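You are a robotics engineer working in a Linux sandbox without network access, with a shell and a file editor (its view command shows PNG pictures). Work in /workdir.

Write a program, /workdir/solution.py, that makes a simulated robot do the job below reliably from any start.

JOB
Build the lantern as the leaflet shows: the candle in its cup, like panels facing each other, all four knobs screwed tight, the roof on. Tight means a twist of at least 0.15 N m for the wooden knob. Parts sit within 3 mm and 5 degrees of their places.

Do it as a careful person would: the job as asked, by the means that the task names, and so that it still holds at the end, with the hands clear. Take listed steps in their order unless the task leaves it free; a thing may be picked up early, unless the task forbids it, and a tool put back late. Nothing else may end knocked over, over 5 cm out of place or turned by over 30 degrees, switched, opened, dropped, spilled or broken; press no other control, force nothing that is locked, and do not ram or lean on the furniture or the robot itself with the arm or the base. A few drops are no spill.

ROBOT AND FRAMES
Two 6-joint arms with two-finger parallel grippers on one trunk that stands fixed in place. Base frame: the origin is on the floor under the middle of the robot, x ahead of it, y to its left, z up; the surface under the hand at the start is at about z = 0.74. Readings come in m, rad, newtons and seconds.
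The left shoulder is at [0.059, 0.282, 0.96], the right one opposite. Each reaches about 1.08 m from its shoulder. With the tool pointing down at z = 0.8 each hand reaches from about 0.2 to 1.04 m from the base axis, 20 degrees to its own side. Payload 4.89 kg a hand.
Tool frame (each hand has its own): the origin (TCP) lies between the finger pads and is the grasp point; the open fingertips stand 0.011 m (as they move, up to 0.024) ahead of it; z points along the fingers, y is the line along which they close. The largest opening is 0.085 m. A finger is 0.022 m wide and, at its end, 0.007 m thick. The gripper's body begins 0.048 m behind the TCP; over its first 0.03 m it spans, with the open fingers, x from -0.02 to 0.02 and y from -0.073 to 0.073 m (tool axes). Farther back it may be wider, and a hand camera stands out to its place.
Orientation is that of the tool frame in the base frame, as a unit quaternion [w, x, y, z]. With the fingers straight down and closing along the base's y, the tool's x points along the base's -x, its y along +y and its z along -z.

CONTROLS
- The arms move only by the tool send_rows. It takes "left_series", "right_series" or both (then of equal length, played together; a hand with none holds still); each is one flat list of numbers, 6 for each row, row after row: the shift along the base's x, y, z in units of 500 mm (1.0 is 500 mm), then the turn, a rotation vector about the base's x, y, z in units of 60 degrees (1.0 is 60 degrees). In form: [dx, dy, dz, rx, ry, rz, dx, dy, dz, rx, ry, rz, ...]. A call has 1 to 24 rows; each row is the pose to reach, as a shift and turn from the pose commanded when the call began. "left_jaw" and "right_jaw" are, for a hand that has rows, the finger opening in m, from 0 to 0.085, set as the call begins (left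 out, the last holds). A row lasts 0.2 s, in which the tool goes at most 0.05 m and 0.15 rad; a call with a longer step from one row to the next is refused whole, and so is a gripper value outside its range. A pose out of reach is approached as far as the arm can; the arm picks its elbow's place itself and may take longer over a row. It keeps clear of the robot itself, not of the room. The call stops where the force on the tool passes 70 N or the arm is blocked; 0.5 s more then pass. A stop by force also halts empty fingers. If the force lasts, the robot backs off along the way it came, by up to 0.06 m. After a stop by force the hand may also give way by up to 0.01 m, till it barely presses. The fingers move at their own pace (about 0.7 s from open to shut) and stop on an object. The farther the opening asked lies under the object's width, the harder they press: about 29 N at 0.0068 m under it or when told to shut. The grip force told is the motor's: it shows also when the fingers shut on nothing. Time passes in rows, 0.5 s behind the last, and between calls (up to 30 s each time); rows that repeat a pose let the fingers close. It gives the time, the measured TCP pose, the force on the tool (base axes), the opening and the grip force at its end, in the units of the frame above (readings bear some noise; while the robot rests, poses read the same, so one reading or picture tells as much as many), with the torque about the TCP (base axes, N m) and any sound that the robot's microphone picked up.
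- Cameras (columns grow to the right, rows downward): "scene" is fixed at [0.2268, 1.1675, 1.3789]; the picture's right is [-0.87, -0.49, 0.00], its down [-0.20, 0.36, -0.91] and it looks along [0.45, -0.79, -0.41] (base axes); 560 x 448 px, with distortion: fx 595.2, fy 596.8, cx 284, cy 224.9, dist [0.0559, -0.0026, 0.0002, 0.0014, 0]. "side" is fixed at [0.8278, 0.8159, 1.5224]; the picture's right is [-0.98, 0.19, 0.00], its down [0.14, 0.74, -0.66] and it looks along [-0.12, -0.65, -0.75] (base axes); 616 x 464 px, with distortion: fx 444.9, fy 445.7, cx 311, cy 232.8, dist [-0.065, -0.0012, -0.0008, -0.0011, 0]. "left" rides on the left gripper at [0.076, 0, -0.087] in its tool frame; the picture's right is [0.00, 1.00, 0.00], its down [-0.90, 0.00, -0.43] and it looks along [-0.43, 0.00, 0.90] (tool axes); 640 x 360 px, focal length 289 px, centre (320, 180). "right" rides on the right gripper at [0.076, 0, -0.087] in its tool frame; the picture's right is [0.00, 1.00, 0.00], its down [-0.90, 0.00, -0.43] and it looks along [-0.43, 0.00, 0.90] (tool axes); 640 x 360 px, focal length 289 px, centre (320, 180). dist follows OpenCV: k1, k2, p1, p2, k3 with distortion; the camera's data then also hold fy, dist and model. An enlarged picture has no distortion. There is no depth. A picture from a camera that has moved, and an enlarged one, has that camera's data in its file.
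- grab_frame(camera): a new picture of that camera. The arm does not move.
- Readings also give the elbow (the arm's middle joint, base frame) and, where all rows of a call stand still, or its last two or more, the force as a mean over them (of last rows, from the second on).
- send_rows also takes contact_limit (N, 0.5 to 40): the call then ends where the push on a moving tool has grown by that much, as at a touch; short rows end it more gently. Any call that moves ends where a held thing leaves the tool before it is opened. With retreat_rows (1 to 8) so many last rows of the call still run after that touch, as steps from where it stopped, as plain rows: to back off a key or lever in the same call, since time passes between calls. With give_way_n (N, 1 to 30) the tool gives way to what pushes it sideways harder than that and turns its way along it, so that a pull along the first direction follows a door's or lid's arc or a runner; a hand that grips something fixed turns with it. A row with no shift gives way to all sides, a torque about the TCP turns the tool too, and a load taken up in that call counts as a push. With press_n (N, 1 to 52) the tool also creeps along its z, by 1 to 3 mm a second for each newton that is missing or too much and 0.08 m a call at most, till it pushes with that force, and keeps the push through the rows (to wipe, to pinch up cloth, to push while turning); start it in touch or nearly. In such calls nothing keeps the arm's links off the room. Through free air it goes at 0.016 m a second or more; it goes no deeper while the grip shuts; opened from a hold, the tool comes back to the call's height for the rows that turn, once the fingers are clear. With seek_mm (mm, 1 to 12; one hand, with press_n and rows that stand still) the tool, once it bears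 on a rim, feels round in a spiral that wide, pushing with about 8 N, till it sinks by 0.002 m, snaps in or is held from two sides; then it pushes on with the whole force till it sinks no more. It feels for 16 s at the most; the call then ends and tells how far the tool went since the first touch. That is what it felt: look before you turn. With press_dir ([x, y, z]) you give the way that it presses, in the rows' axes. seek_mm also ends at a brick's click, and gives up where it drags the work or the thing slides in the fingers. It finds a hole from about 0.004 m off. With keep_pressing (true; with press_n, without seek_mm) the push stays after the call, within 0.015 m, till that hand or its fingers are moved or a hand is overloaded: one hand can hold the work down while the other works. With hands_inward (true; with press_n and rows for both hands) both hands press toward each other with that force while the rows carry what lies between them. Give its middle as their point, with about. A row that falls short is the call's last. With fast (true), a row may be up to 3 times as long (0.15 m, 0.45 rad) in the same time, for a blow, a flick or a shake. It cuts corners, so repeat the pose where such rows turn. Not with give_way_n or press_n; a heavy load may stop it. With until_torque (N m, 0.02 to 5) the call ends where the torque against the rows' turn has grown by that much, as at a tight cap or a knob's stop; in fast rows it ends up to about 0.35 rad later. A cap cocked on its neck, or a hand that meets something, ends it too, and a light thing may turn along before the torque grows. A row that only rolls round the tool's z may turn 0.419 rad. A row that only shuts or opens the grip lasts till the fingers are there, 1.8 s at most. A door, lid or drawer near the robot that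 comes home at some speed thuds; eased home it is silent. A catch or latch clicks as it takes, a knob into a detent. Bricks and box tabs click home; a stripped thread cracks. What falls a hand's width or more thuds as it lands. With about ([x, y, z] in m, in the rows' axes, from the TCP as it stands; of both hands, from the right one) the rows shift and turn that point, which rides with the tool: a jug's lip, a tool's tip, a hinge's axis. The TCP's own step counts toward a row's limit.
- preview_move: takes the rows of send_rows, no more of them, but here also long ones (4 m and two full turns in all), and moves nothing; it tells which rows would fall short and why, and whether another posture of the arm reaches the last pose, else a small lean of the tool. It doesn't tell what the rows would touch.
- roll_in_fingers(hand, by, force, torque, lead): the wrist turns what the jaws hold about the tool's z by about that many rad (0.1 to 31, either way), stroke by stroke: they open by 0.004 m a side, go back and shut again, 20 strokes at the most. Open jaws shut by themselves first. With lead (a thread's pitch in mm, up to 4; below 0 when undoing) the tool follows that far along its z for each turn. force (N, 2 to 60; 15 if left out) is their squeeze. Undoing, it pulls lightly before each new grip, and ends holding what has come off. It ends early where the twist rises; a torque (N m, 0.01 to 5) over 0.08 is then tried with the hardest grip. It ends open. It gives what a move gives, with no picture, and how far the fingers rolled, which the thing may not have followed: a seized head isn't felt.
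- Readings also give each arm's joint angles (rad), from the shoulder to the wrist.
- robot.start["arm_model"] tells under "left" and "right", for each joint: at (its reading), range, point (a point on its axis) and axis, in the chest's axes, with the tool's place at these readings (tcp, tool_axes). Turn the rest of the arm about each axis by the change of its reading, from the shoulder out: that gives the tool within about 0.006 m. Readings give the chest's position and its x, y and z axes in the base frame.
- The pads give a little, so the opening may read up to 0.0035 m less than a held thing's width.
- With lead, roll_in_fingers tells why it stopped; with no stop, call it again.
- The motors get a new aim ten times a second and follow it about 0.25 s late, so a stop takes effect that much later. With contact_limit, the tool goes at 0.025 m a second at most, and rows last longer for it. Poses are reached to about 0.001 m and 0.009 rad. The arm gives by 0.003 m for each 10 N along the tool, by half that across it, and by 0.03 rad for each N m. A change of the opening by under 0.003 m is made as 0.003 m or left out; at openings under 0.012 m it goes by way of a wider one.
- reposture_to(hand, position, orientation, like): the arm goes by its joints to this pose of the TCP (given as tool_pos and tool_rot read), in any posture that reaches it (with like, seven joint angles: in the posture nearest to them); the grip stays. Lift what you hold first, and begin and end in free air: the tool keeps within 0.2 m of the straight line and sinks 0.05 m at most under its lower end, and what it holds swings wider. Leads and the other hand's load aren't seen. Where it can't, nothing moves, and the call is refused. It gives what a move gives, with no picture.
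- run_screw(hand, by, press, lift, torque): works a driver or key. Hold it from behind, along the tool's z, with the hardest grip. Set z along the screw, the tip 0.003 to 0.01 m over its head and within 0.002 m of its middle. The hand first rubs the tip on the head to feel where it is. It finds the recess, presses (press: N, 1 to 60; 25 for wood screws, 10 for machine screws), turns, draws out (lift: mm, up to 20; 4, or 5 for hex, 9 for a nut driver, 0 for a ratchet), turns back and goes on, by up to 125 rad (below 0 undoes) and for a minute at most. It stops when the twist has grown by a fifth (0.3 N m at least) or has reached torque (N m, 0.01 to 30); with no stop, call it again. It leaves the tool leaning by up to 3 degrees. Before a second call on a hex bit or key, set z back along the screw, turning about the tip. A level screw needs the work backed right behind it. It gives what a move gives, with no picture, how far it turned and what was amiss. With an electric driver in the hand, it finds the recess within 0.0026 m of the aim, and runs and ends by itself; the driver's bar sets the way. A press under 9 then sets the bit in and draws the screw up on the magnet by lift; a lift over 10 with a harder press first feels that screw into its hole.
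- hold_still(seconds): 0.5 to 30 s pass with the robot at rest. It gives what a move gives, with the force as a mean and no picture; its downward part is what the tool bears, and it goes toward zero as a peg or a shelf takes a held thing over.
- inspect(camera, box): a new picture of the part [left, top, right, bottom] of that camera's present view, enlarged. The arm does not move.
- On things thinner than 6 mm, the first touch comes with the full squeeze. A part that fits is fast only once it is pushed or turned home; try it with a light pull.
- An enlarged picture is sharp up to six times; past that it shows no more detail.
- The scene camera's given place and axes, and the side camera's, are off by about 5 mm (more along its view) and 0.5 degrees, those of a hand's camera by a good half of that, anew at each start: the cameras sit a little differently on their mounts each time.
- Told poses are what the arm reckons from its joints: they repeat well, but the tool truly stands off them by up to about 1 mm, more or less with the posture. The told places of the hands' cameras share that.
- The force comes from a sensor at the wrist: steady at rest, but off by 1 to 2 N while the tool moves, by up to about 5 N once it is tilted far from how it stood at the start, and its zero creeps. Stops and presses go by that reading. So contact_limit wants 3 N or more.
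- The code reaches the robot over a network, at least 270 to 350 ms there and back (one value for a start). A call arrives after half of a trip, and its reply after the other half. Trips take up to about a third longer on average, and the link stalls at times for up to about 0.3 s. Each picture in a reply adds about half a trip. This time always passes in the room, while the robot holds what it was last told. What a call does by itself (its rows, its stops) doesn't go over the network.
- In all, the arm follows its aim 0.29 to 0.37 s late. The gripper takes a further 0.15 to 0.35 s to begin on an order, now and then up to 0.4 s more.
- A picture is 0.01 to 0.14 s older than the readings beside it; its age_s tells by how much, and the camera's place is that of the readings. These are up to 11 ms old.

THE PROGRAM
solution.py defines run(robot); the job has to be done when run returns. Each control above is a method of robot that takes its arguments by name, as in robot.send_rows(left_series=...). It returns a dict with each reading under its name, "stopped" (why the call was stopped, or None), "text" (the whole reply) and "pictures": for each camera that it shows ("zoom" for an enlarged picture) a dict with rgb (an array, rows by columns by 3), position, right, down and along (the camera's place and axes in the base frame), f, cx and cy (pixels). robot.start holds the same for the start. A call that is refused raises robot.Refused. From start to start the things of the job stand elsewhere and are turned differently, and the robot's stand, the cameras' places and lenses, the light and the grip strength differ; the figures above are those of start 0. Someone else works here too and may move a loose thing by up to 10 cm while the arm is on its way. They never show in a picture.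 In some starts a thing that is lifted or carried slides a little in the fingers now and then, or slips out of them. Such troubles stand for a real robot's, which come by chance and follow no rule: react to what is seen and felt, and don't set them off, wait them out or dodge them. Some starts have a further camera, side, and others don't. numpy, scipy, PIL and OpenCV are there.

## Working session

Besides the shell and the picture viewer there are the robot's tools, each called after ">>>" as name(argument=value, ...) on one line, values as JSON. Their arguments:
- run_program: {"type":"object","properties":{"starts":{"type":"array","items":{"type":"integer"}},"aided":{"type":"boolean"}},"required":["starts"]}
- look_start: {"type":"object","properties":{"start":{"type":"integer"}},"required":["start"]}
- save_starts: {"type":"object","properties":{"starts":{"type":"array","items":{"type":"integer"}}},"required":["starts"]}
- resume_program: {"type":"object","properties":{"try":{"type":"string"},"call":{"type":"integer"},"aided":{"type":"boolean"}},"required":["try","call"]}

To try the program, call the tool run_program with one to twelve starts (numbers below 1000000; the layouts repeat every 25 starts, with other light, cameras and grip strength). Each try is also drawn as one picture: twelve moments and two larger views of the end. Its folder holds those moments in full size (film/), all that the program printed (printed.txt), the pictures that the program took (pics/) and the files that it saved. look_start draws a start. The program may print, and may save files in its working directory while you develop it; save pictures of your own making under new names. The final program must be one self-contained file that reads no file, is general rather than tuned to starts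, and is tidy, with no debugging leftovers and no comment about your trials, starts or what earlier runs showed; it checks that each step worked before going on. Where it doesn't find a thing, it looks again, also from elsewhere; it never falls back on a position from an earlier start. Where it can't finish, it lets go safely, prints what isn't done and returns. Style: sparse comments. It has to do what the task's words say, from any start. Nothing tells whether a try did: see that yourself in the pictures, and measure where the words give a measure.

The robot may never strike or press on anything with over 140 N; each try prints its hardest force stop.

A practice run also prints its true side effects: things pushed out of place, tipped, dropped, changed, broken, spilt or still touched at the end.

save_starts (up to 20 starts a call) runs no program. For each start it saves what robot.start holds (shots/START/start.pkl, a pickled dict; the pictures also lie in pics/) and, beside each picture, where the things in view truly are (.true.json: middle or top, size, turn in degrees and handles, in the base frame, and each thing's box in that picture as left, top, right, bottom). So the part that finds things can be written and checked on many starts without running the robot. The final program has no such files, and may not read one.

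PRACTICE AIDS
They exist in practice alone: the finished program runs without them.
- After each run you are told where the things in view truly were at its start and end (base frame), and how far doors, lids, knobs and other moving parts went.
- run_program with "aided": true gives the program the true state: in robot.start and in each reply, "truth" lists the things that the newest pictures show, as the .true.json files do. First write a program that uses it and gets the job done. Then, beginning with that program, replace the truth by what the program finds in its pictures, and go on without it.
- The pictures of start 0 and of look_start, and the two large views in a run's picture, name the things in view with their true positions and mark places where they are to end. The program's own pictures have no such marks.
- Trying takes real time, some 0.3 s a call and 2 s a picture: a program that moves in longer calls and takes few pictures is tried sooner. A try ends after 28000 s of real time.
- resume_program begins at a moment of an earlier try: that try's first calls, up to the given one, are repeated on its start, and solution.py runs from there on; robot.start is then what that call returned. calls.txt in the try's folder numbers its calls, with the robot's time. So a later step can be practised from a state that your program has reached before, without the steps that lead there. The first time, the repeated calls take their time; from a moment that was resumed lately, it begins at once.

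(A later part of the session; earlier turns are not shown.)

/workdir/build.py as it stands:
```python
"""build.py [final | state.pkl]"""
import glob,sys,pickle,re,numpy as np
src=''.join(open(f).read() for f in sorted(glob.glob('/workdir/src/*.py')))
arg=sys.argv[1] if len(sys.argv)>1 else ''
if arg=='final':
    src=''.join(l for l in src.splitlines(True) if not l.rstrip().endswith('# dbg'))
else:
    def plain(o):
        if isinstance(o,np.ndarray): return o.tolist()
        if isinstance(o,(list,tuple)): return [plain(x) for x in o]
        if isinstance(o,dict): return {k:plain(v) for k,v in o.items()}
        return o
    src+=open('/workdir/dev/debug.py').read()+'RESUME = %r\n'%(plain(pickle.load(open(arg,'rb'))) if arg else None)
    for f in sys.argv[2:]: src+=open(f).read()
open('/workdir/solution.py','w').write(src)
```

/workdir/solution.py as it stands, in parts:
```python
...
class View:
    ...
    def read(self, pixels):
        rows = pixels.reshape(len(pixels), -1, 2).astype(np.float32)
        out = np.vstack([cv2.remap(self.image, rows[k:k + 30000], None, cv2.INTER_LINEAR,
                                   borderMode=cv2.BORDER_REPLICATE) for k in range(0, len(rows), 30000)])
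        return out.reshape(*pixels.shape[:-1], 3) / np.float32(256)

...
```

>>> run_program(starts=[137,138,139,140,141,142,143,144,145,146])

```text
start 137: the program ran to its end; ended at 2020 s after 566 calls; force stops 0; side effects: none; picture: runs/057_start137/film.png
truly, at the start (base frame, m): lantern base middle [0.883, -0.054, 0.815], turned -74.0 degrees; candle cup middle [1.055, -0.376, 0.749], turned 50.0 degrees; flameless candle middle [0.834, -0.479, 0.778], turned 152.0 degrees; corner post middle [0.861, 0.284, 0.795], turned -75.0 degrees; corner post middle [0.766, 0.275, 0.795], turned -107.0 degrees; corner post middle [0.988, 0.311, 0.795], turned -84.0 degrees; corner post middle [0.86, 0.362, 0.795], turned -86.0 degrees; arched panel middle [0.812, 0.165, 0.799], turned -90.0 degrees; crossed panel middle [0.854, 0.165, 0.799], turned -90.0 degrees; arched panel middle [0.896, 0.165, 0.799], turned -90.0 degrees; crossed panel middle [0.938, 0.165, 0.799], turned -90.0 degrees; top frame middle [0.867, -0.253, 0.746], turned -85.0 degrees; lantern roof middle [0.963, -0.491, 0.771], turned -152.0 degrees; wooden knob middle [0.675, -0.266, 0.753], turned 28.0 degrees; wooden knob middle [0.7, -0.049, 0.753], turned 73.0 degrees; wooden knob middle [0.745, -0.257, 0.753], turned 169.0 degrees
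truly, at the end (base frame, m): lantern base middle [0.714, -0.007, 0.815], turned -93.0 degrees; candle cup middle [0.715, -0.007, 0.771], turned 61.0 degrees; flameless candle middle [0.716, -0.007, 0.804], turned -166.0 degrees; corner post middle [0.657, -0.058, 0.817], turned -94.0 degrees; corner post middle [0.771, 0.043, 0.817], turned -93.0 degrees; corner post middle [0.765, -0.065, 0.817], turned -93.0 degrees; corner post middle [0.664, 0.05, 0.817], turned -92.0 degrees; arched panel middle [0.718, 0.047, 0.819], turned 176.0 degrees; crossed panel middle [0.661, -0.004, 0.819], turned 87.0 degrees; arched panel middle [0.711, -0.062, 0.819], turned 177.0 degrees; crossed panel middle [0.768, -0.01, 0.819], turned -93.0 degrees; top frame middle [0.715, -0.007, 0.878], turned -93.0 degrees; lantern roof middle [0.715, -0.008, 0.908], turned 177.0 degrees; wooden knob middle [0.663, 0.05, 0.897], turned -173.0 degrees; wooden knob middle [0.771, 0.044, 0.897], turned 144.0 degrees; wooden knob middle [0.765, -0.064, 0.897], turned -127.0 degrees
Setback: the post slipped out of the fingers
Setback: the post slipped out of the fingers
The lantern is built.

start 138: the program ran to its end; ended at 1602 s after 449 calls; force stops 0; side effects: none; picture: runs/057_start138/film.png
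truly, at the start (base frame, m): lantern base middle [0.688, 0.037, 0.815], turned 168.0 degrees; candle cup middle [0.688, -0.236, 0.749], turned 74.0 degrees; flameless candle middle [0.743, -0.145, 0.778], turned -115.0 degrees; corner post middle [0.701, 0.312, 0.795], turned -112.0 degrees; corner post middle [0.775, 0.315, 0.795], turned -55.0 degrees; corner post middle [0.89, 0.355, 0.795], turned -115.0 degrees; corner post middle [0.996, 0.333, 0.795], turned -83.0 degrees; arched panel middle [0.762, 0.215, 0.799], turned -90.0 degrees; crossed panel middle [0.804, 0.215, 0.799], turned -90.0 degrees; arched panel middle [0.846, 0.215, 0.799], turned -90.0 degrees; crossed panel middle [0.888, 0.215, 0.799], turned -90.0 degrees; top frame middle [0.894, 0.022, 0.746], turned 21.0 degrees; lantern roof middle [0.661, -0.38, 0.771], turned 7.0 degrees; wooden knob middle [0.961, -0.369, 0.753], turned -29.0 degrees; wooden knob middle [0.912, -0.21, 0.753], turned -69.0 degrees; wooden knob middle [0.756, -0.361, 0.753], turned 13.0 degrees
truly, at the end (base frame, m): lantern base middle [0.69, 0.036, 0.815], turned 166.0 degrees; candle cup middle [0.69, 0.035, 0.771], turned 60.0 degrees; flameless candle middle [0.69, 0.034, 0.804], turned -83.0 degrees; corner post middle [0.755, 0.075, 0.817], turned -103.0 degrees; corner post middle [0.651, 0.101, 0.817], turned -104.0 degrees; corner post middle [0.729, -0.031, 0.817], turned -104.0 degrees; corner post middle [0.624, -0.004, 0.817], turned -104.0 degrees; arched panel middle [0.703, 0.087, 0.819], turned 166.0 degrees; crossed panel middle [0.638, 0.048, 0.819], turned 75.0 degrees; arched panel middle [0.676, -0.017, 0.819], turned -14.0 degrees; crossed panel middle [0.743, 0.021, 0.819],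 turned -104.0 degrees; top frame middle [0.691, 0.035, 0.878], turned -14.0 degrees; lantern roof middle [0.691, 0.034, 0.908], turned -14.0 degrees; wooden knob middle [0.729, -0.03, 0.897], turned 90.0 degrees; wooden knob middle [0.624, -0.004, 0.897], turned 45.0 degrees; wooden knob middle [0.651, 0.101, 0.897], turned 90.0 degrees
The lantern is built.

start 139: the program ran to its end; ended at 1886 s after 555 calls; force stops 0; side effects: none; picture: runs/057_start139/film.png
truly, at the start (base frame, m): lantern base middle [0.835, -0.017, 0.815], turned 89.0 degrees; candle cup middle [0.987, -0.021, 0.749], turned -25.0 degrees; flameless candle middle [0.671, -0.176, 0.778], turned -165.0 degrees; corner post middle [0.782, 0.271, 0.795], turned -76.0 degrees; corner post middle [0.935, 0.412, 0.795], turned -118.0 degrees; corner post middle [1.034, 0.316, 0.795], turned -84.0 degrees; corner post middle [0.837, 0.341, 0.795], turned -63.0 degrees; arched panel middle [0.812, 0.165, 0.799], turned -90.0 degrees; crossed panel middle [0.854, 0.165, 0.799], turned -90.0 degrees; arched panel middle [0.896, 0.165, 0.799], turned -90.0 degrees; crossed panel middle [0.938, 0.165, 0.799], turned -90.0 degrees; top frame middle [0.846, -0.216, 0.746], turned -80.0 degrees; lantern roof middle [1.104, -0.421, 0.771], turned -2.0 degrees; wooden knob middle [0.947, -0.479, 0.753], turned -29.0 degrees; wooden knob middle [0.743, -0.396, 0.753], turned -37.0 degrees; wooden knob middle [0.825, -0.449, 0.753], turned 83.0 degrees
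truly, at the end (base frame, m): lantern base middle [0.723, -0.001, 0.815], turned 79.0 degrees; candle cup middle [0.723, -0.001, 0.771], turned -55.0 degrees; flameless candle middle [0.724, -0.001, 0.804], turned -132.0 degrees; corner post middle [0.786, 0.041, 0.817], turned -101.0 degrees; corner post middle [0.658, -0.043, 0.817], turned -102.0 degrees; corner post middle [0.765, -0.065, 0.817], turned -101.0 degrees; corner post middle [0.681, 0.063, 0.817], turned -101.0 degrees; arched panel middle [0.734, 0.053, 0.819], turned 168.0 degrees; crossed panel middle [0.67, 0.01, 0.819], turned 78.0 degrees; arched panel middle [0.712, -0.054, 0.819], turned -12.0 degrees; crossed panel middle [0.776, -0.011, 0.819], turned -101.0 degrees; top frame middle [0.723, -0.001, 0.878], turned -101.0 degrees; lantern roof middle [0.724, -0.001, 0.908], turned -11.0 degrees; wooden knob middle [0.786, 0.041, 0.897], turned 136.0 degrees; wooden knob middle [0.68, 0.063, 0.897], turned 139.0 degrees; wooden knob middle [0.765, -0.064, 0.897], turned -178.0 degrees
Setback: the post slipped out of the fingers
Setback: the knob slipped out of the fingers
The lantern is built.

start 140: the program ran to its end; ended at 1625 s after 436 calls; force stops 0; side effects: none; picture: runs/057_start140/film.png
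truly, at the start (base frame, m): lantern base middle [0.925, 0.001, 0.815], turned 175.0 degrees; candle cup middle [0.716, 0.102, 0.749], turned -79.0 degrees; flameless candle middle [0.72, -0.086, 0.778], turned -178.0 degrees; corner post middle [0.684, 0.272, 0.795], turned -125.0 degrees; corner post middle [0.911, 0.471, 0.795], turned -56.0 degrees; corner post middle [0.929, 0.335, 0.795], turned -67.0 degrees; corner post middle [0.856, 0.362, 0.795], turned -110.0 degrees; arched panel middle [0.762, 0.215, 0.799], turned -90.0 degrees; crossed panel middle [0.804, 0.215, 0.799], turned -90.0 degrees; arched panel middle [0.846, 0.215, 0.799], turned -90.0 degrees; crossed panel middle [0.888, 0.215, 0.799], turned -90.0 degrees; top frame middle [0.86, -0.189, 0.746], turned -99.0 degrees; lantern roof middle [0.831, -0.493, 0.771], turned 50.0 degrees; wooden knob middle [0.895, -0.337, 0.753], turned -90.0 degrees; wooden knob middle [0.831, -0.324, 0.753], turned 113.0 degrees; wooden knob middle [0.777, -0.357, 0.753], turned 158.0 degrees
truly, at the end (base frame, m): lantern base middle [0.714, 0.051, 0.815], turned -176.0 degrees; candle cup middle [0.714, 0.051, 0.771], turned -73.0 degrees; flameless candle middle [0.714, 0.052, 0.804], turned -173.0 degrees; corner post middle [0.764, 0.109, 0.817], turned -86.0 degrees; corner post middle [0.772, 0.002, 0.817], turned -84.0 degrees; corner post middle [0.664, -0.007, 0.817], turned -86.0 degrees; corner post middle [0.656, 0.101, 0.817], turned -86.0 degrees; arched panel middle [0.71, 0.105, 0.819], turned -176.0 degrees; crossed panel middle [0.66, 0.047, 0.819], turned 94.0 degrees; arched panel middle [0.719, -0.003, 0.819], turned -176.0 degrees; crossed panel middle [0.767, 0.055, 0.819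], turned -86.0 degrees; top frame middle [0.715, 0.051, 0.878], turned -86.0 degrees; lantern roof middle [0.714, 0.052, 0.908], turned 4.0 degrees; wooden knob middle [0.664, -0.007, 0.897], turned -31.0 degrees; wooden knob middle [0.656, 0.101, 0.897], turned -77.0 degrees; wooden knob middle [0.772, 0.002, 0.897], turned -71.0 degrees
The lantern is built.

start 141: the program ran to its end; ended at 1854 s after 553 calls; force stops 0; side effects: none; picture: runs/057_start141/film.png
truly, at the start (base frame, m): lantern base middle [0.896, 0.128, 0.815], turned -149.0 degrees; candle cup middle [0.692, 0.177, 0.749], turned -15.0 degrees; flameless candle middle [0.727, -0.041, 0.778], turned -164.0 degrees; corner post middle [0.689, 0.372, 0.795], turned -113.0 degrees; corner post middle [0.719, 0.54, 0.795], turned -76.0 degrees; corner post middle [0.977, 0.309, 0.795], turned -93.0 degrees; corner post middle [0.986, 0.436, 0.795], turned -121.0 degrees; arched panel middle [0.762, 0.315, 0.799], turned -90.0 degrees; crossed panel middle [0.804, 0.315, 0.799], turned -90.0 degrees; arched panel middle [0.846, 0.315, 0.799], turned -90.0 degrees; crossed panel middle [0.888, 0.315, 0.799], turned -90.0 degrees; top frame middle [0.682, -0.327, 0.746], turned 82.0 degrees; lantern roof middle [0.877, -0.423, 0.771], turned -81.0 degrees; wooden knob middle [0.91, -0.115, 0.753], turned 149.0 degrees; wooden knob middle [0.733, 0.024, 0.753], turned -160.0 degrees; wooden knob middle [0.743, -0.203, 0.753], turned 130.0 degrees
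truly, at the end (base frame, m): lantern base middle [0.736, 0.036, 0.815], turned -148.0 degrees; candle cup middle [0.736, 0.036, 0.771], turned -84.0 degrees; flameless candle middle [0.735, 0.036, 0.804], turned -117.0 degrees; corner post middle [0.719, -0.038, 0.817], turned -148.0 degrees; corner post middle [0.661, 0.053, 0.817], turned -148.0 degrees; corner post middle [0.81, 0.019, 0.817], turned -148.0 degrees; corner post middle [0.752, 0.111, 0.817], turned -147.0 degrees; arched panel middle [0.69, 0.008, 0.819], turned -58.0 degrees; crossed panel middle [0.706, 0.081, 0.819], turned 32.0 degrees; arched panel middle [0.781, 0.066, 0.819], turned -58.0 degrees; crossed panel middle [0.764, -0.01, 0.819], turned -148.0 degrees; top frame middle [0.736, 0.035, 0.878], turned 122.0 degrees; lantern roof middle [0.735, 0.035, 0.908], turned -58.0 degrees; wooden knob middle [0.753, 0.111, 0.897], turned -136.0 degrees; wooden knob middle [0.719, -0.038, 0.897], turned -87.0 degrees; wooden knob middle [0.661, 0.053, 0.897], turned -132.0 degrees
Setback: the cup is not where it was
Setback: the cup slipped out of the fingers
The lantern is built.

start 142: the program ran to its end; ended at 1640 s after 460 calls; force stops 0; side effects: none; picture: runs/057_start142/film.png
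truly, at the start (base frame, m): lantern base middle [0.858, 0.046, 0.815], turned 111.0 degrees; candle cup middle [0.759, -0.127, 0.749], turned -85.0 degrees; flameless candle middle [0.763, -0.347, 0.778], turned 105.0 degrees; corner post middle [0.688, 0.272, 0.795], turned -73.0 degrees; corner post middle [0.722, 0.369, 0.795], turned -57.0 degrees; corner post middle [0.895, 0.364, 0.795], turned -80.0 degrees; corner post middle [0.955, 0.317, 0.795], turned -67.0 degrees; arched panel middle [0.762, 0.215, 0.799], turned -90.0 degrees; crossed panel middle [0.804, 0.215, 0.799], turned -90.0 degrees; arched panel middle [0.846, 0.215, 0.799], turned -90.0 degrees; crossed panel middle [0.888, 0.215, 0.799], turned -90.0 degrees; top frame middle [0.924, -0.234, 0.746], turned -79.0 degrees; lantern roof middle [1.006, -0.391, 0.771], turned 179.0 degrees; wooden knob middle [0.645, 0.123, 0.753], turned -180.0 degrees; wooden knob middle [0.653, -0.22, 0.753], turned -24.0 degrees; wooden knob middle [0.712, -0.198, 0.753], turned -44.0 degrees
truly, at the end (base frame, m): lantern base middle [0.725, 0.014, 0.815], turned 108.0 degrees; candle cup middle [0.724, 0.014, 0.771], turned -97.0 degrees; flameless candle middle [0.724, 0.015, 0.804], turned 138.0 degrees; corner post middle [0.76, 0.082, 0.817], turned -72.0 degrees; corner post middle [0.657, 0.048, 0.817], turned -72.0 degrees; corner post middle [0.69, -0.054, 0.817], turned -162.0 degrees; corner post middle [0.793, -0.021, 0.817], turned -73.0 degrees; arched panel middle [0.708, 0.066, 0.819], turned -162.0 degrees; crossed panel middle [0.674, -0.002, 0.819], turned 108.0 degrees; arched panel middle [0.741, -0.037, 0.819], turned -162.0 degrees; crossed panel middle [0.777, 0.032,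 0.819], turned -72.0 degrees; top frame middle [0.725, 0.014, 0.878], turned -72.0 degrees; lantern roof middle [0.724, 0.014, 0.908], turned -162.0 degrees; wooden knob middle [0.69, -0.055, 0.897], turned -58.0 degrees; wooden knob middle [0.793, -0.021, 0.897], turned 77.0 degrees; wooden knob middle [0.657, 0.048, 0.897], turned 32.0 degrees
The lantern is built.

start 143: the program ran to its end; ended at 1593 s after 455 calls; force stops 0; side effects: none; picture: runs/057_start143/film.png
truly, at the start (base frame, m): lantern base middle [0.951, 0.083, 0.815], turned 110.0 degrees; candle cup middle [0.737, -0.163, 0.749], turned -174.0 degrees; flameless candle middle [0.771, -0.275, 0.778], turned 102.0 degrees; corner post middle [0.741, 0.343, 0.795], turned -111.0 degrees; corner post middle [0.747, 0.47, 0.795], turned -81.0 degrees; corner post middle [0.996, 0.358, 0.795], turned -117.0 degrees; corner post middle [0.821, 0.478, 0.795], turned -90.0 degrees; arched panel middle [0.812, 0.265, 0.799], turned -90.0 degrees; crossed panel middle [0.854, 0.265, 0.799], turned -90.0 degrees; arched panel middle [0.896, 0.265, 0.799], turned -90.0 degrees; crossed panel middle [0.938, 0.265, 0.799], turned -90.0 degrees; top frame middle [0.92, -0.158, 0.746], turned -86.0 degrees; lantern roof middle [0.962, -0.348, 0.771], turned -170.0 degrees; wooden knob middle [0.783, 0.108, 0.753], turned 167.0 degrees; wooden knob middle [0.729, -0.053, 0.753], turned -133.0 degrees; wooden knob middle [0.82, -0.477, 0.753], turned -82.0 degrees
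truly, at the end (base frame, m): lantern base middle [0.737, 0.014, 0.815], turned 144.0 degrees; candle cup middle [0.738, 0.014, 0.771], turned -180.0 degrees; flameless candle middle [0.738, 0.015, 0.804], turned 127.0 degrees; corner post middle [0.662, 0.002, 0.817], turned -126.0 degrees; corner post middle [0.724, 0.089, 0.817], turned -125.0 degrees; corner post middle [0.812, 0.027, 0.817], turned -126.0 degrees; corner post middle [0.75, -0.062, 0.817], turned -126.0 degrees; arched panel middle [0.706, -0.03, 0.819], turned -36.0 degrees; crossed panel middle [0.693, 0.046, 0.819], turned 55.0 degrees; arched panel middle [0.769, 0.058, 0.819], turned -36.0 degrees; crossed panel middle [0.782, -0.017, 0.819], turned -125.0 degrees; top frame middle [0.737, 0.013, 0.878], turned -35.0 degrees; lantern roof middle [0.737, 0.014, 0.908], turned -125.0 degrees; wooden knob middle [0.662, 0.001, 0.897], turned -66.0 degrees; wooden knob middle [0.749, -0.062, 0.897], turned -158.0 degrees; wooden knob middle [0.812, 0.026, 0.897], turned 21.0 degrees
The lantern is built.

start 144: the program ran to its end; ended at 1771 s after 532 calls; force stops 0; side effects: none; picture: runs/057_start144/film.png
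truly, at the start (base frame, m): lantern base middle [0.742, 0.049, 0.815], turned -112.0 degrees; candle cup middle [0.866, -0.322, 0.749], turned -26.0 degrees; flameless candle middle [0.666, -0.264, 0.778], turned 153.0 degrees; corner post middle [0.731, 0.336, 0.795], turned -83.0 degrees; corner post middle [0.776, 0.362, 0.795], turned -61.0 degrees; corner post middle [0.856, 0.31, 0.795], turned -72.0 degrees; corner post middle [0.882, 0.427, 0.795], turned -66.0 degrees; arched panel middle [0.762, 0.215, 0.799], turned -90.0 degrees; crossed panel middle [0.804, 0.215, 0.799], turned -90.0 degrees; arched panel middle [0.846, 0.215, 0.799], turned -90.0 degrees; crossed panel middle [0.888, 0.215, 0.799], turned -90.0 degrees; top frame middle [0.806, -0.165, 0.746], turned 174.0 degrees; lantern roof middle [1.079, -0.357, 0.771], turned -145.0 degrees; wooden knob middle [0.738, -0.349, 0.753], turned -111.0 degrees; wooden knob middle [0.647, -0.401, 0.753], turned 81.0 degrees; wooden knob middle [0.987, -0.257, 0.753], turned -37.0 degrees
truly, at the end (base frame, m): lantern base middle [0.683, 0.045, 0.815], turned -121.0 degrees; candle cup middle [0.683, 0.044, 0.771], turned -14.0 degrees; flameless candle middle [0.684, 0.044, 0.804], turned -179.0 degrees; corner post middle [0.701, -0.03, 0.817], turned -121.0 degrees; corner post middle [0.609, 0.026, 0.817], turned -121.0 degrees; corner post middle [0.757, 0.063, 0.817], turned -120.0 degrees; corner post middle [0.665, 0.119, 0.817], turned -121.0 degrees; arched panel middle [0.655, -0.002, 0.819], turned -31.0 degrees; crossed panel middle [0.637, 0.072, 0.819], turned 59.0 degrees; arched panel middle [0.711, 0.09, 0.819], turned -32.0 degrees; crossed panel middle [0.729, 0.016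, 0.819], turned -121.0 degrees; top frame middle [0.682, 0.044, 0.878], turned 149.0 degrees; lantern roof middle [0.683, 0.044, 0.908], turned -121.0 degrees; wooden knob middle [0.608, 0.027, 0.897], turned 26.0 degrees; wooden knob middle [0.701, -0.03, 0.897], turned 163.0 degrees; wooden knob middle [0.665, 0.119, 0.897], turned 72.0 degrees
Setback: the top frame slipped out of the fingers
Setback: the lantern is not where it was
The lantern is built.

start 145: the program ran to its end; ended at 2105 s after 640 calls; force stops 0; side effects: none; picture: runs/057_start145/film.png
truly, at the start (base frame, m): lantern base middle [0.719, 0.071, 0.815], turned 179.0 degrees; candle cup middle [0.965, -0.139, 0.749], turned 134.0 degrees; flameless candle middle [1.042, -0.354, 0.778], turned -49.0 degrees; corner post middle [0.688, 0.318, 0.795], turned -70.0 degrees; corner post middle [0.733, 0.452, 0.795], turned -73.0 degrees; corner post middle [0.822, 0.424, 0.795], turned -123.0 degrees; corner post middle [0.871, 0.465, 0.795], turned -85.0 degrees; arched panel middle [0.762, 0.265, 0.799], turned -90.0 degrees; crossed panel middle [0.804, 0.265, 0.799], turned -90.0 degrees; arched panel middle [0.846, 0.265, 0.799], turned -90.0 degrees; crossed panel middle [0.888, 0.265, 0.799], turned -90.0 degrees; top frame middle [0.921, 0.099, 0.746], turned -60.0 degrees; lantern roof middle [0.857, -0.128, 0.771], turned 19.0 degrees; wooden knob middle [0.891, -0.353, 0.753], turned 94.0 degrees; wooden knob middle [0.894, -0.489, 0.753], turned 91.0 degrees; wooden knob middle [0.686, -0.314, 0.753], turned 142.0 degrees
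truly, at the end (base frame, m): lantern base middle [0.693, 0.051, 0.815], turned -180.0 degrees; candle cup middle [0.693, 0.052, 0.771], turned 148.0 degrees; flameless candle middle [0.693, 0.052, 0.804], turned -20.0 degrees; corner post middle [0.747, 0.105, 0.817], turned -90.0 degrees; corner post middle [0.639, 0.106, 0.817], turned -90.0 degrees; corner post middle [0.747, -0.003, 0.817], turned -91.0 degrees; corner post middle [0.639, -0.003, 0.817], turned -89.0 degrees; arched panel middle [0.693, 0.106, 0.819], turned 180.0 degrees; crossed panel middle [0.64, 0.052, 0.819], turned 90.0 degrees; arched panel middle [0.693, -0.002, 0.819], turned -180.0 degrees; crossed panel middle [0.747, 0.052, 0.819], turned -90.0 degrees; top frame middle [0.694, 0.051, 0.878], turned -90.0 degrees; lantern roof middle [0.693, 0.051, 0.908], turned 0.0 degrees; wooden knob middle [0.639, -0.003, 0.897], turned -168.0 degrees; wooden knob middle [0.747, -0.003, 0.897], turned 144.0 degrees; wooden knob middle [0.639, 0.105, 0.897], turned -124.0 degrees
Setback: the candle does not sit in its place
Setback: the post slipped out of the fingers
Setback: the roof slipped out of the fingers
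Setback: the roof slipped out of the fingers
The lantern is built.

start 146: the program ran to its end; ended at 1555 s after 429 calls; force stops 0; side effects: none; picture: runs/057_start146/film.png
truly, at the start (base frame, m): lantern base middle [0.897, 0.071, 0.815], turned 65.0 degrees; candle cup middle [0.654, -0.134, 0.749], turned -152.0 degrees; flameless candle middle [0.665, -0.287, 0.778], turned 143.0 degrees; corner post middle [0.78, 0.358, 0.795], turned -99.0 degrees; corner post middle [0.752, 0.497, 0.795], turned -110.0 degrees; corner post middle [0.8, 0.434, 0.795], turned -116.0 degrees; corner post middle [0.969, 0.385, 0.795], turned -121.0 degrees; arched panel middle [0.762, 0.265, 0.799], turned -90.0 degrees; crossed panel middle [0.804, 0.265, 0.799], turned -90.0 degrees; arched panel middle [0.846, 0.265, 0.799], turned -90.0 degrees; crossed panel middle [0.888, 0.265, 0.799], turned -90.0 degrees; top frame middle [0.922, -0.183, 0.746], turned 86.0 degrees; lantern roof middle [0.778, -0.197, 0.771], turned 87.0 degrees; wooden knob middle [0.728, -0.309, 0.753], turned -8.0 degrees; wooden knob middle [0.8, -0.404, 0.753], turned 73.0 degrees; wooden knob middle [0.988, -0.363, 0.753], turned 30.0 degrees
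truly, at the end (base frame, m): lantern base middle [0.72, 0.006, 0.815], turned 65.0 degrees; candle cup middle [0.72, 0.005, 0.771], turned 169.0 degrees; flameless candle middle [0.72, 0.004, 0.804], turned 148.0 degrees; corner post middle [0.791, 0.032, 0.817], turned -115.0 degrees; corner post middle [0.647, -0.021, 0.817], turned -115.0 degrees; corner post middle [0.693, 0.078, 0.817], turned -115.0 degrees; corner post middle [0.746, -0.066, 0.817], turned -115.0 degrees; arched panel middle [0.696, -0.043, 0.819], turned -25.0 degrees; crossed panel middle [0.671, 0.028, 0.819], turned 65.0 degrees; arched panel middle [0.742, 0.055, 0.819], turned 155.0 degrees; crossed panel middle [0.769, -0.017, 0.819], turned -115.0 degrees; top frame middle [0.719, 0.006, 0.878], turned 155.0 degrees; lantern roof middle [0.72, 0.005, 0.908], turned 155.0 degrees; wooden knob middle [0.746, -0.066, 0.897], turned 35.0 degrees; wooden knob middle [0.648, -0.021, 0.897], turned 175.0 degrees; wooden knob middle [0.693, 0.077, 0.897], turned 124.0 degrees
The lantern is built.
```

```bash
cd /workdir && for d in runs/057_start*; do awk -v d=${d##*_} 'BEGIN{printf "%s:",d} /===== knob/{t=0} /pressed/{printf " [%s",$5} /sought/{printf " SOUGHT"} /fingers rolled/{match($0,/rolled: [0-9.]+/); t+=substr($0,RSTART+8,RLENGTH-8); if ($0~/stopped/) {printf " %.1f]",t}} END{print ""}' $d/log.txt | sed 's/|[-0-9.]*//g;s/[<>]//g'; done; awk '/===== candle/{f=1} f{print} /===== post/{if(f)exit}' runs/057_start145/log.txt | grep -v " rows \|slot" | cut -c1-170 | head -50
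```

```text
start137: [0.51 36.1] [0.56 36.0] [1.05 36.1] [1.16 36.3]
start138: [0.13 36.5] [0.34 36.5] [0.23 36.5] [0.90 36.2]
start139: [0.31 36.4] [0.75 36.0] [0.40 36.0] [0.56 36.0]
start140: [0.30 36.0] [0.32 36.3] [0.62 36.1] [0.29 36.3]
start141: [0.31 35.9] [0.32 36.1] [0.30 36.2] [0.65 36.3]
start142: [0.38 36.4] [-0.73 36.4] [0.27 36.1] [-0.17 36.1]
start143: [0.01 36.4] [0.46 36.3] [1.17 36.2] [0.45 36.3]
start144: [0.50 36.3] [0.57 36.2] [1.06 36.1] [1.63 SOUGHT 36.0]
start145: [-0.16 36.1] [0.87 36.1] [0.87 36.3] [0.54 36.1]
start146: [0.21 36.5] [-0.16 36.3] [0.11 35.9] [0.31 36.3]
#73 ===== candle cpu 26 rss 291
#73 plan candle right (1036.8 -353.9 791.3|-180.0 t22.5) -> (690.8 46.1 817.4|-150.7 t22.4) 0.71
#75   measure candle (1041.1 -353.3 741.6|0.0 t0.0) <0.78 0.62 0.82|0.00 0.00 0.00> q 0.69 n 91
#77   width 0.0416
#85   grip candle <0.06 0.04 -0.17|0.03 -0.03 -0.01> q 0.52 0.51 n 68
#85   lantern (693.5 47.7 740.5|-0.6 t0.1) <-0.21 -0.05 -0.33|0.13 -0.03 0.08> q 0.52 n 424
#85   near <0.30 0.50 0.66|-0.00 0.00 0.00> q 0.69 n 70
#86   over <-0.42 -0.83 17.14|-0.29 0.01 0.01>
#87   probe [0. 0. 0.] below rim 11.0 ok
#88 TEXT ["stopped in row 8 (right hand): the force on the tool changed by as much as was asked; the commanded pose now lies on the row's line, as far along as the tool g
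#88   lowered <-0.83 -0.01 0.65|-0.26 -0.10 0.01>
#92   lantern (693.6 47.7 740.4|-0.8 t0.1) <0.09 0.01 -0.15|-0.05 -0.00 -0.17> q 0.48 n 585
#92   check candle <-1.25 0.82 14.22|-0.01 0.10 0.00> q 0.55 0.55 n 59
#95   lantern (693.9 47.2 740.7|-0.6 t0.1) <0.31 -0.45 0.30|-0.03 0.03 0.16> q 0.51 n 568
#95   check candle <-0.78 1.54 0.98|0.04 0.00 -0.00> q 0.36 0.31 n 135
#98   lantern (693.5 48.5 740.3|-0.7 t0.0) <-0.39 1.29 -0.35|-0.00 -0.05 -0.05> q 0.55 n 662
#98   check candle <-0.41 0.67 1.03|0.05 0.18 -0.00> q 0.33 0.28 n 202
#98 SETBACK the candle does not sit in its place
#138   lantern (693.7 47.0 741.4|-0.6 t0.1) <0.18 -1.52 1.08|-0.02 0.01 0.11> q 0.57 n 4653
#138   found arched panel (761.7 264.4 745.7|90.0 t0.1) standing 0.54
#138   found arched panel (846.5 265.0 744.8|89.9 t0.1) standing 0.49
#138   found crossed panel (888.4 264.5 745.4|89.7 t0.1) standing 0.56
#138   found crossed panel (803.6 264.4 746.0|89.9 t0.1) standing 0.55
#138   found top frame (921.3 98.2 740.8|30.0 t0.1) standing 0.59
#138   found roof (857.1 -126.7 739.4|18.8 t0.0) standing 0.41
#138   found post (732.9 451.4 739.8|17.1 t0.1) standing 0.64
#138   found post (687.4 317.5 740.8|20.4 t0.1) standing 0.63
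#138   found post (821.7 424.6 739.8|56.9 t0.1) standing 0.57
#138   found post (871.4 464.7 739.5|5.6 t0.1) standing 0.56
#138   found candle (837.9 449.2 740.0|-0.0 t0.0) standing 0.17
#138   found candle (905.7 -489.6 740.2|-0.0 t0.0) standing 0.16
#138   found candle (736.5 -138.5 740.5|0.0 t0.0) standing 0.15
#138   found candle (694.6 -312.1 740.2|-0.0 t0.0) standing 0.15
#138   found candle (901.5 -354.4 739.9|-0.0 t0.0) standing 0.14
#138   found knob (684.5 -313.7 740.8|30.0 t0.0) standing 0.42
#138   found knob (894.6 -488.7 738.6|22.7 t0.0) standing 0.39
#138   found knob (728.3 -139.9 740.4|-6.1 t0.0) standing 0.36
#138   found knob (890.3 -351.8 739.4|25.4 t0.0) standing 0.35
#138   found knob (883.9 -352.7 740.0|8.8 t0.0) standing 0.22
#138   found knob (721.6 -140.7 740.5|6.8 t0.0) standing 0.16
#138   check candle <-1.13 1.10 0.81|-0.10 0.18 0.00> q 0.54 0.39 n 310
#138   found candle (693.7 47.0 767.4|-0.6 t0.1) on_lantern 0.4
#138   found knob (728.3 -139.9 740.4|-6.1 t0.0) on_lantern 0.36
#138   found knob (890.3 -351.8 739.4|25.4 t0.0) on_lantern 0.35
#138   found knob (883.9 -352.7 740.0|8.8 t0.0) on_lantern 0.22
#138   found knob (721.6 -140.7 740.5|6.8 t0.0) on_lantern 0.16
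#138   found knob (728.3 -139.9 740.4|-6.1 t0.0) toppled 0.36
#138   found knob (890.3 -351.8 739.4|25.4 t0.0) toppled 0.35
#138   found knob (727.5 -153.5 753.1|-39.0 t90.0) toppled 0.29
#138   found knob (727.8 -141.0 766.0|173.7 t0.0) toppled 0.29
```

```bash
cd /workdir && python3 build.py final && cp solution.py final_058.py && python3 -m pyflakes solution.py 2>&1 | head; python3 -c "import ast;ast.parse(open('solution.py').read())" && grep -n -i "dbg\|debug\|truth\|open(\|pickle\|trial\b.*#\|start [0-9]" solution.py | head; awk 'length>120' solution.py | wc -l; wc -l solution.py; sed -n 1,22p solution.py; grep -n -A14 "def screw" solution.py; tail -4 solution.py; grep -n "^ *#" solution.py | grep -v -- "-----" | cut -c1-150
```

```text
python3.13: No module named pyflakes
0
2129 solution.py
"""Builds the lantern kit: cup, candle, posts, panels, top frame, knobs and roof."""
import collections
import contextlib
import copy
import functools
import itertools
import re

import cv2
import numpy as np
from scipy import ndimage
from scipy.spatial import ConvexHull
from scipy.spatial.transform import Rotation

MM = 0.001
DEG = np.pi / 180
TABLE = 0.74
HANDS = ("left", "right")
UP = np.array([0.0, 0.0, 1.0])


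# ---------------------------------------------------------------- poses
1994:    def screw(self, hand, target):
1995-        """Sets the held knob on its rod and turns it down till it is tight."""
1996-        tip = raised(target, STEPS[KNOB].rims[0] * MM)
1997-        for level in (12 * MM, 5 * MM):
1998-            hand.creep(tip[:3, 3] + level * UP - hand.pose[:3, :3] @ hand.grip[:3, 3], 6 * MM)
1999-        self.lower(hand, tip, 4)
2000-        hand.follow([hand.pose] * 3, press_n=4)
2001-        if offset(tip, hand.pose @ hand.grip)[2] > 1.4 * MM:
2002-            # It may be resting on the rod's end: feel round for the hole before the fingers first open.
2003-            hand.follow([hand.pose] * 2, press_n=8, seek_mm=4)
2004-            target = shift(*offset(target, hand.pose @ hand.grip)[:2], 0) @ target
2005-        knob, hand.held = hand.held, None
2006-        self.scene.put(knob, target)
2007-        self.tighten(hand, knob)
2008-


def run(robot):
    Builder(robot).work()
423:# A flat panel is taken across its border; the high site keeps a leaning finger's lower corner amid a window.
1457:# Where the left hand looks from: x, y, its turn and its forward tilt in degrees.
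1473:# For each kind, in the leaflet's order: its seats in the base's frame, how far above a seat (mm) it meets a rim,
1474:# and the kind that it fits into.
1875:            # The held frame hides the lantern from the hand's camera.
2002:            # It may be resting on the rod's end: feel round for the hole before the fingers first open.
```

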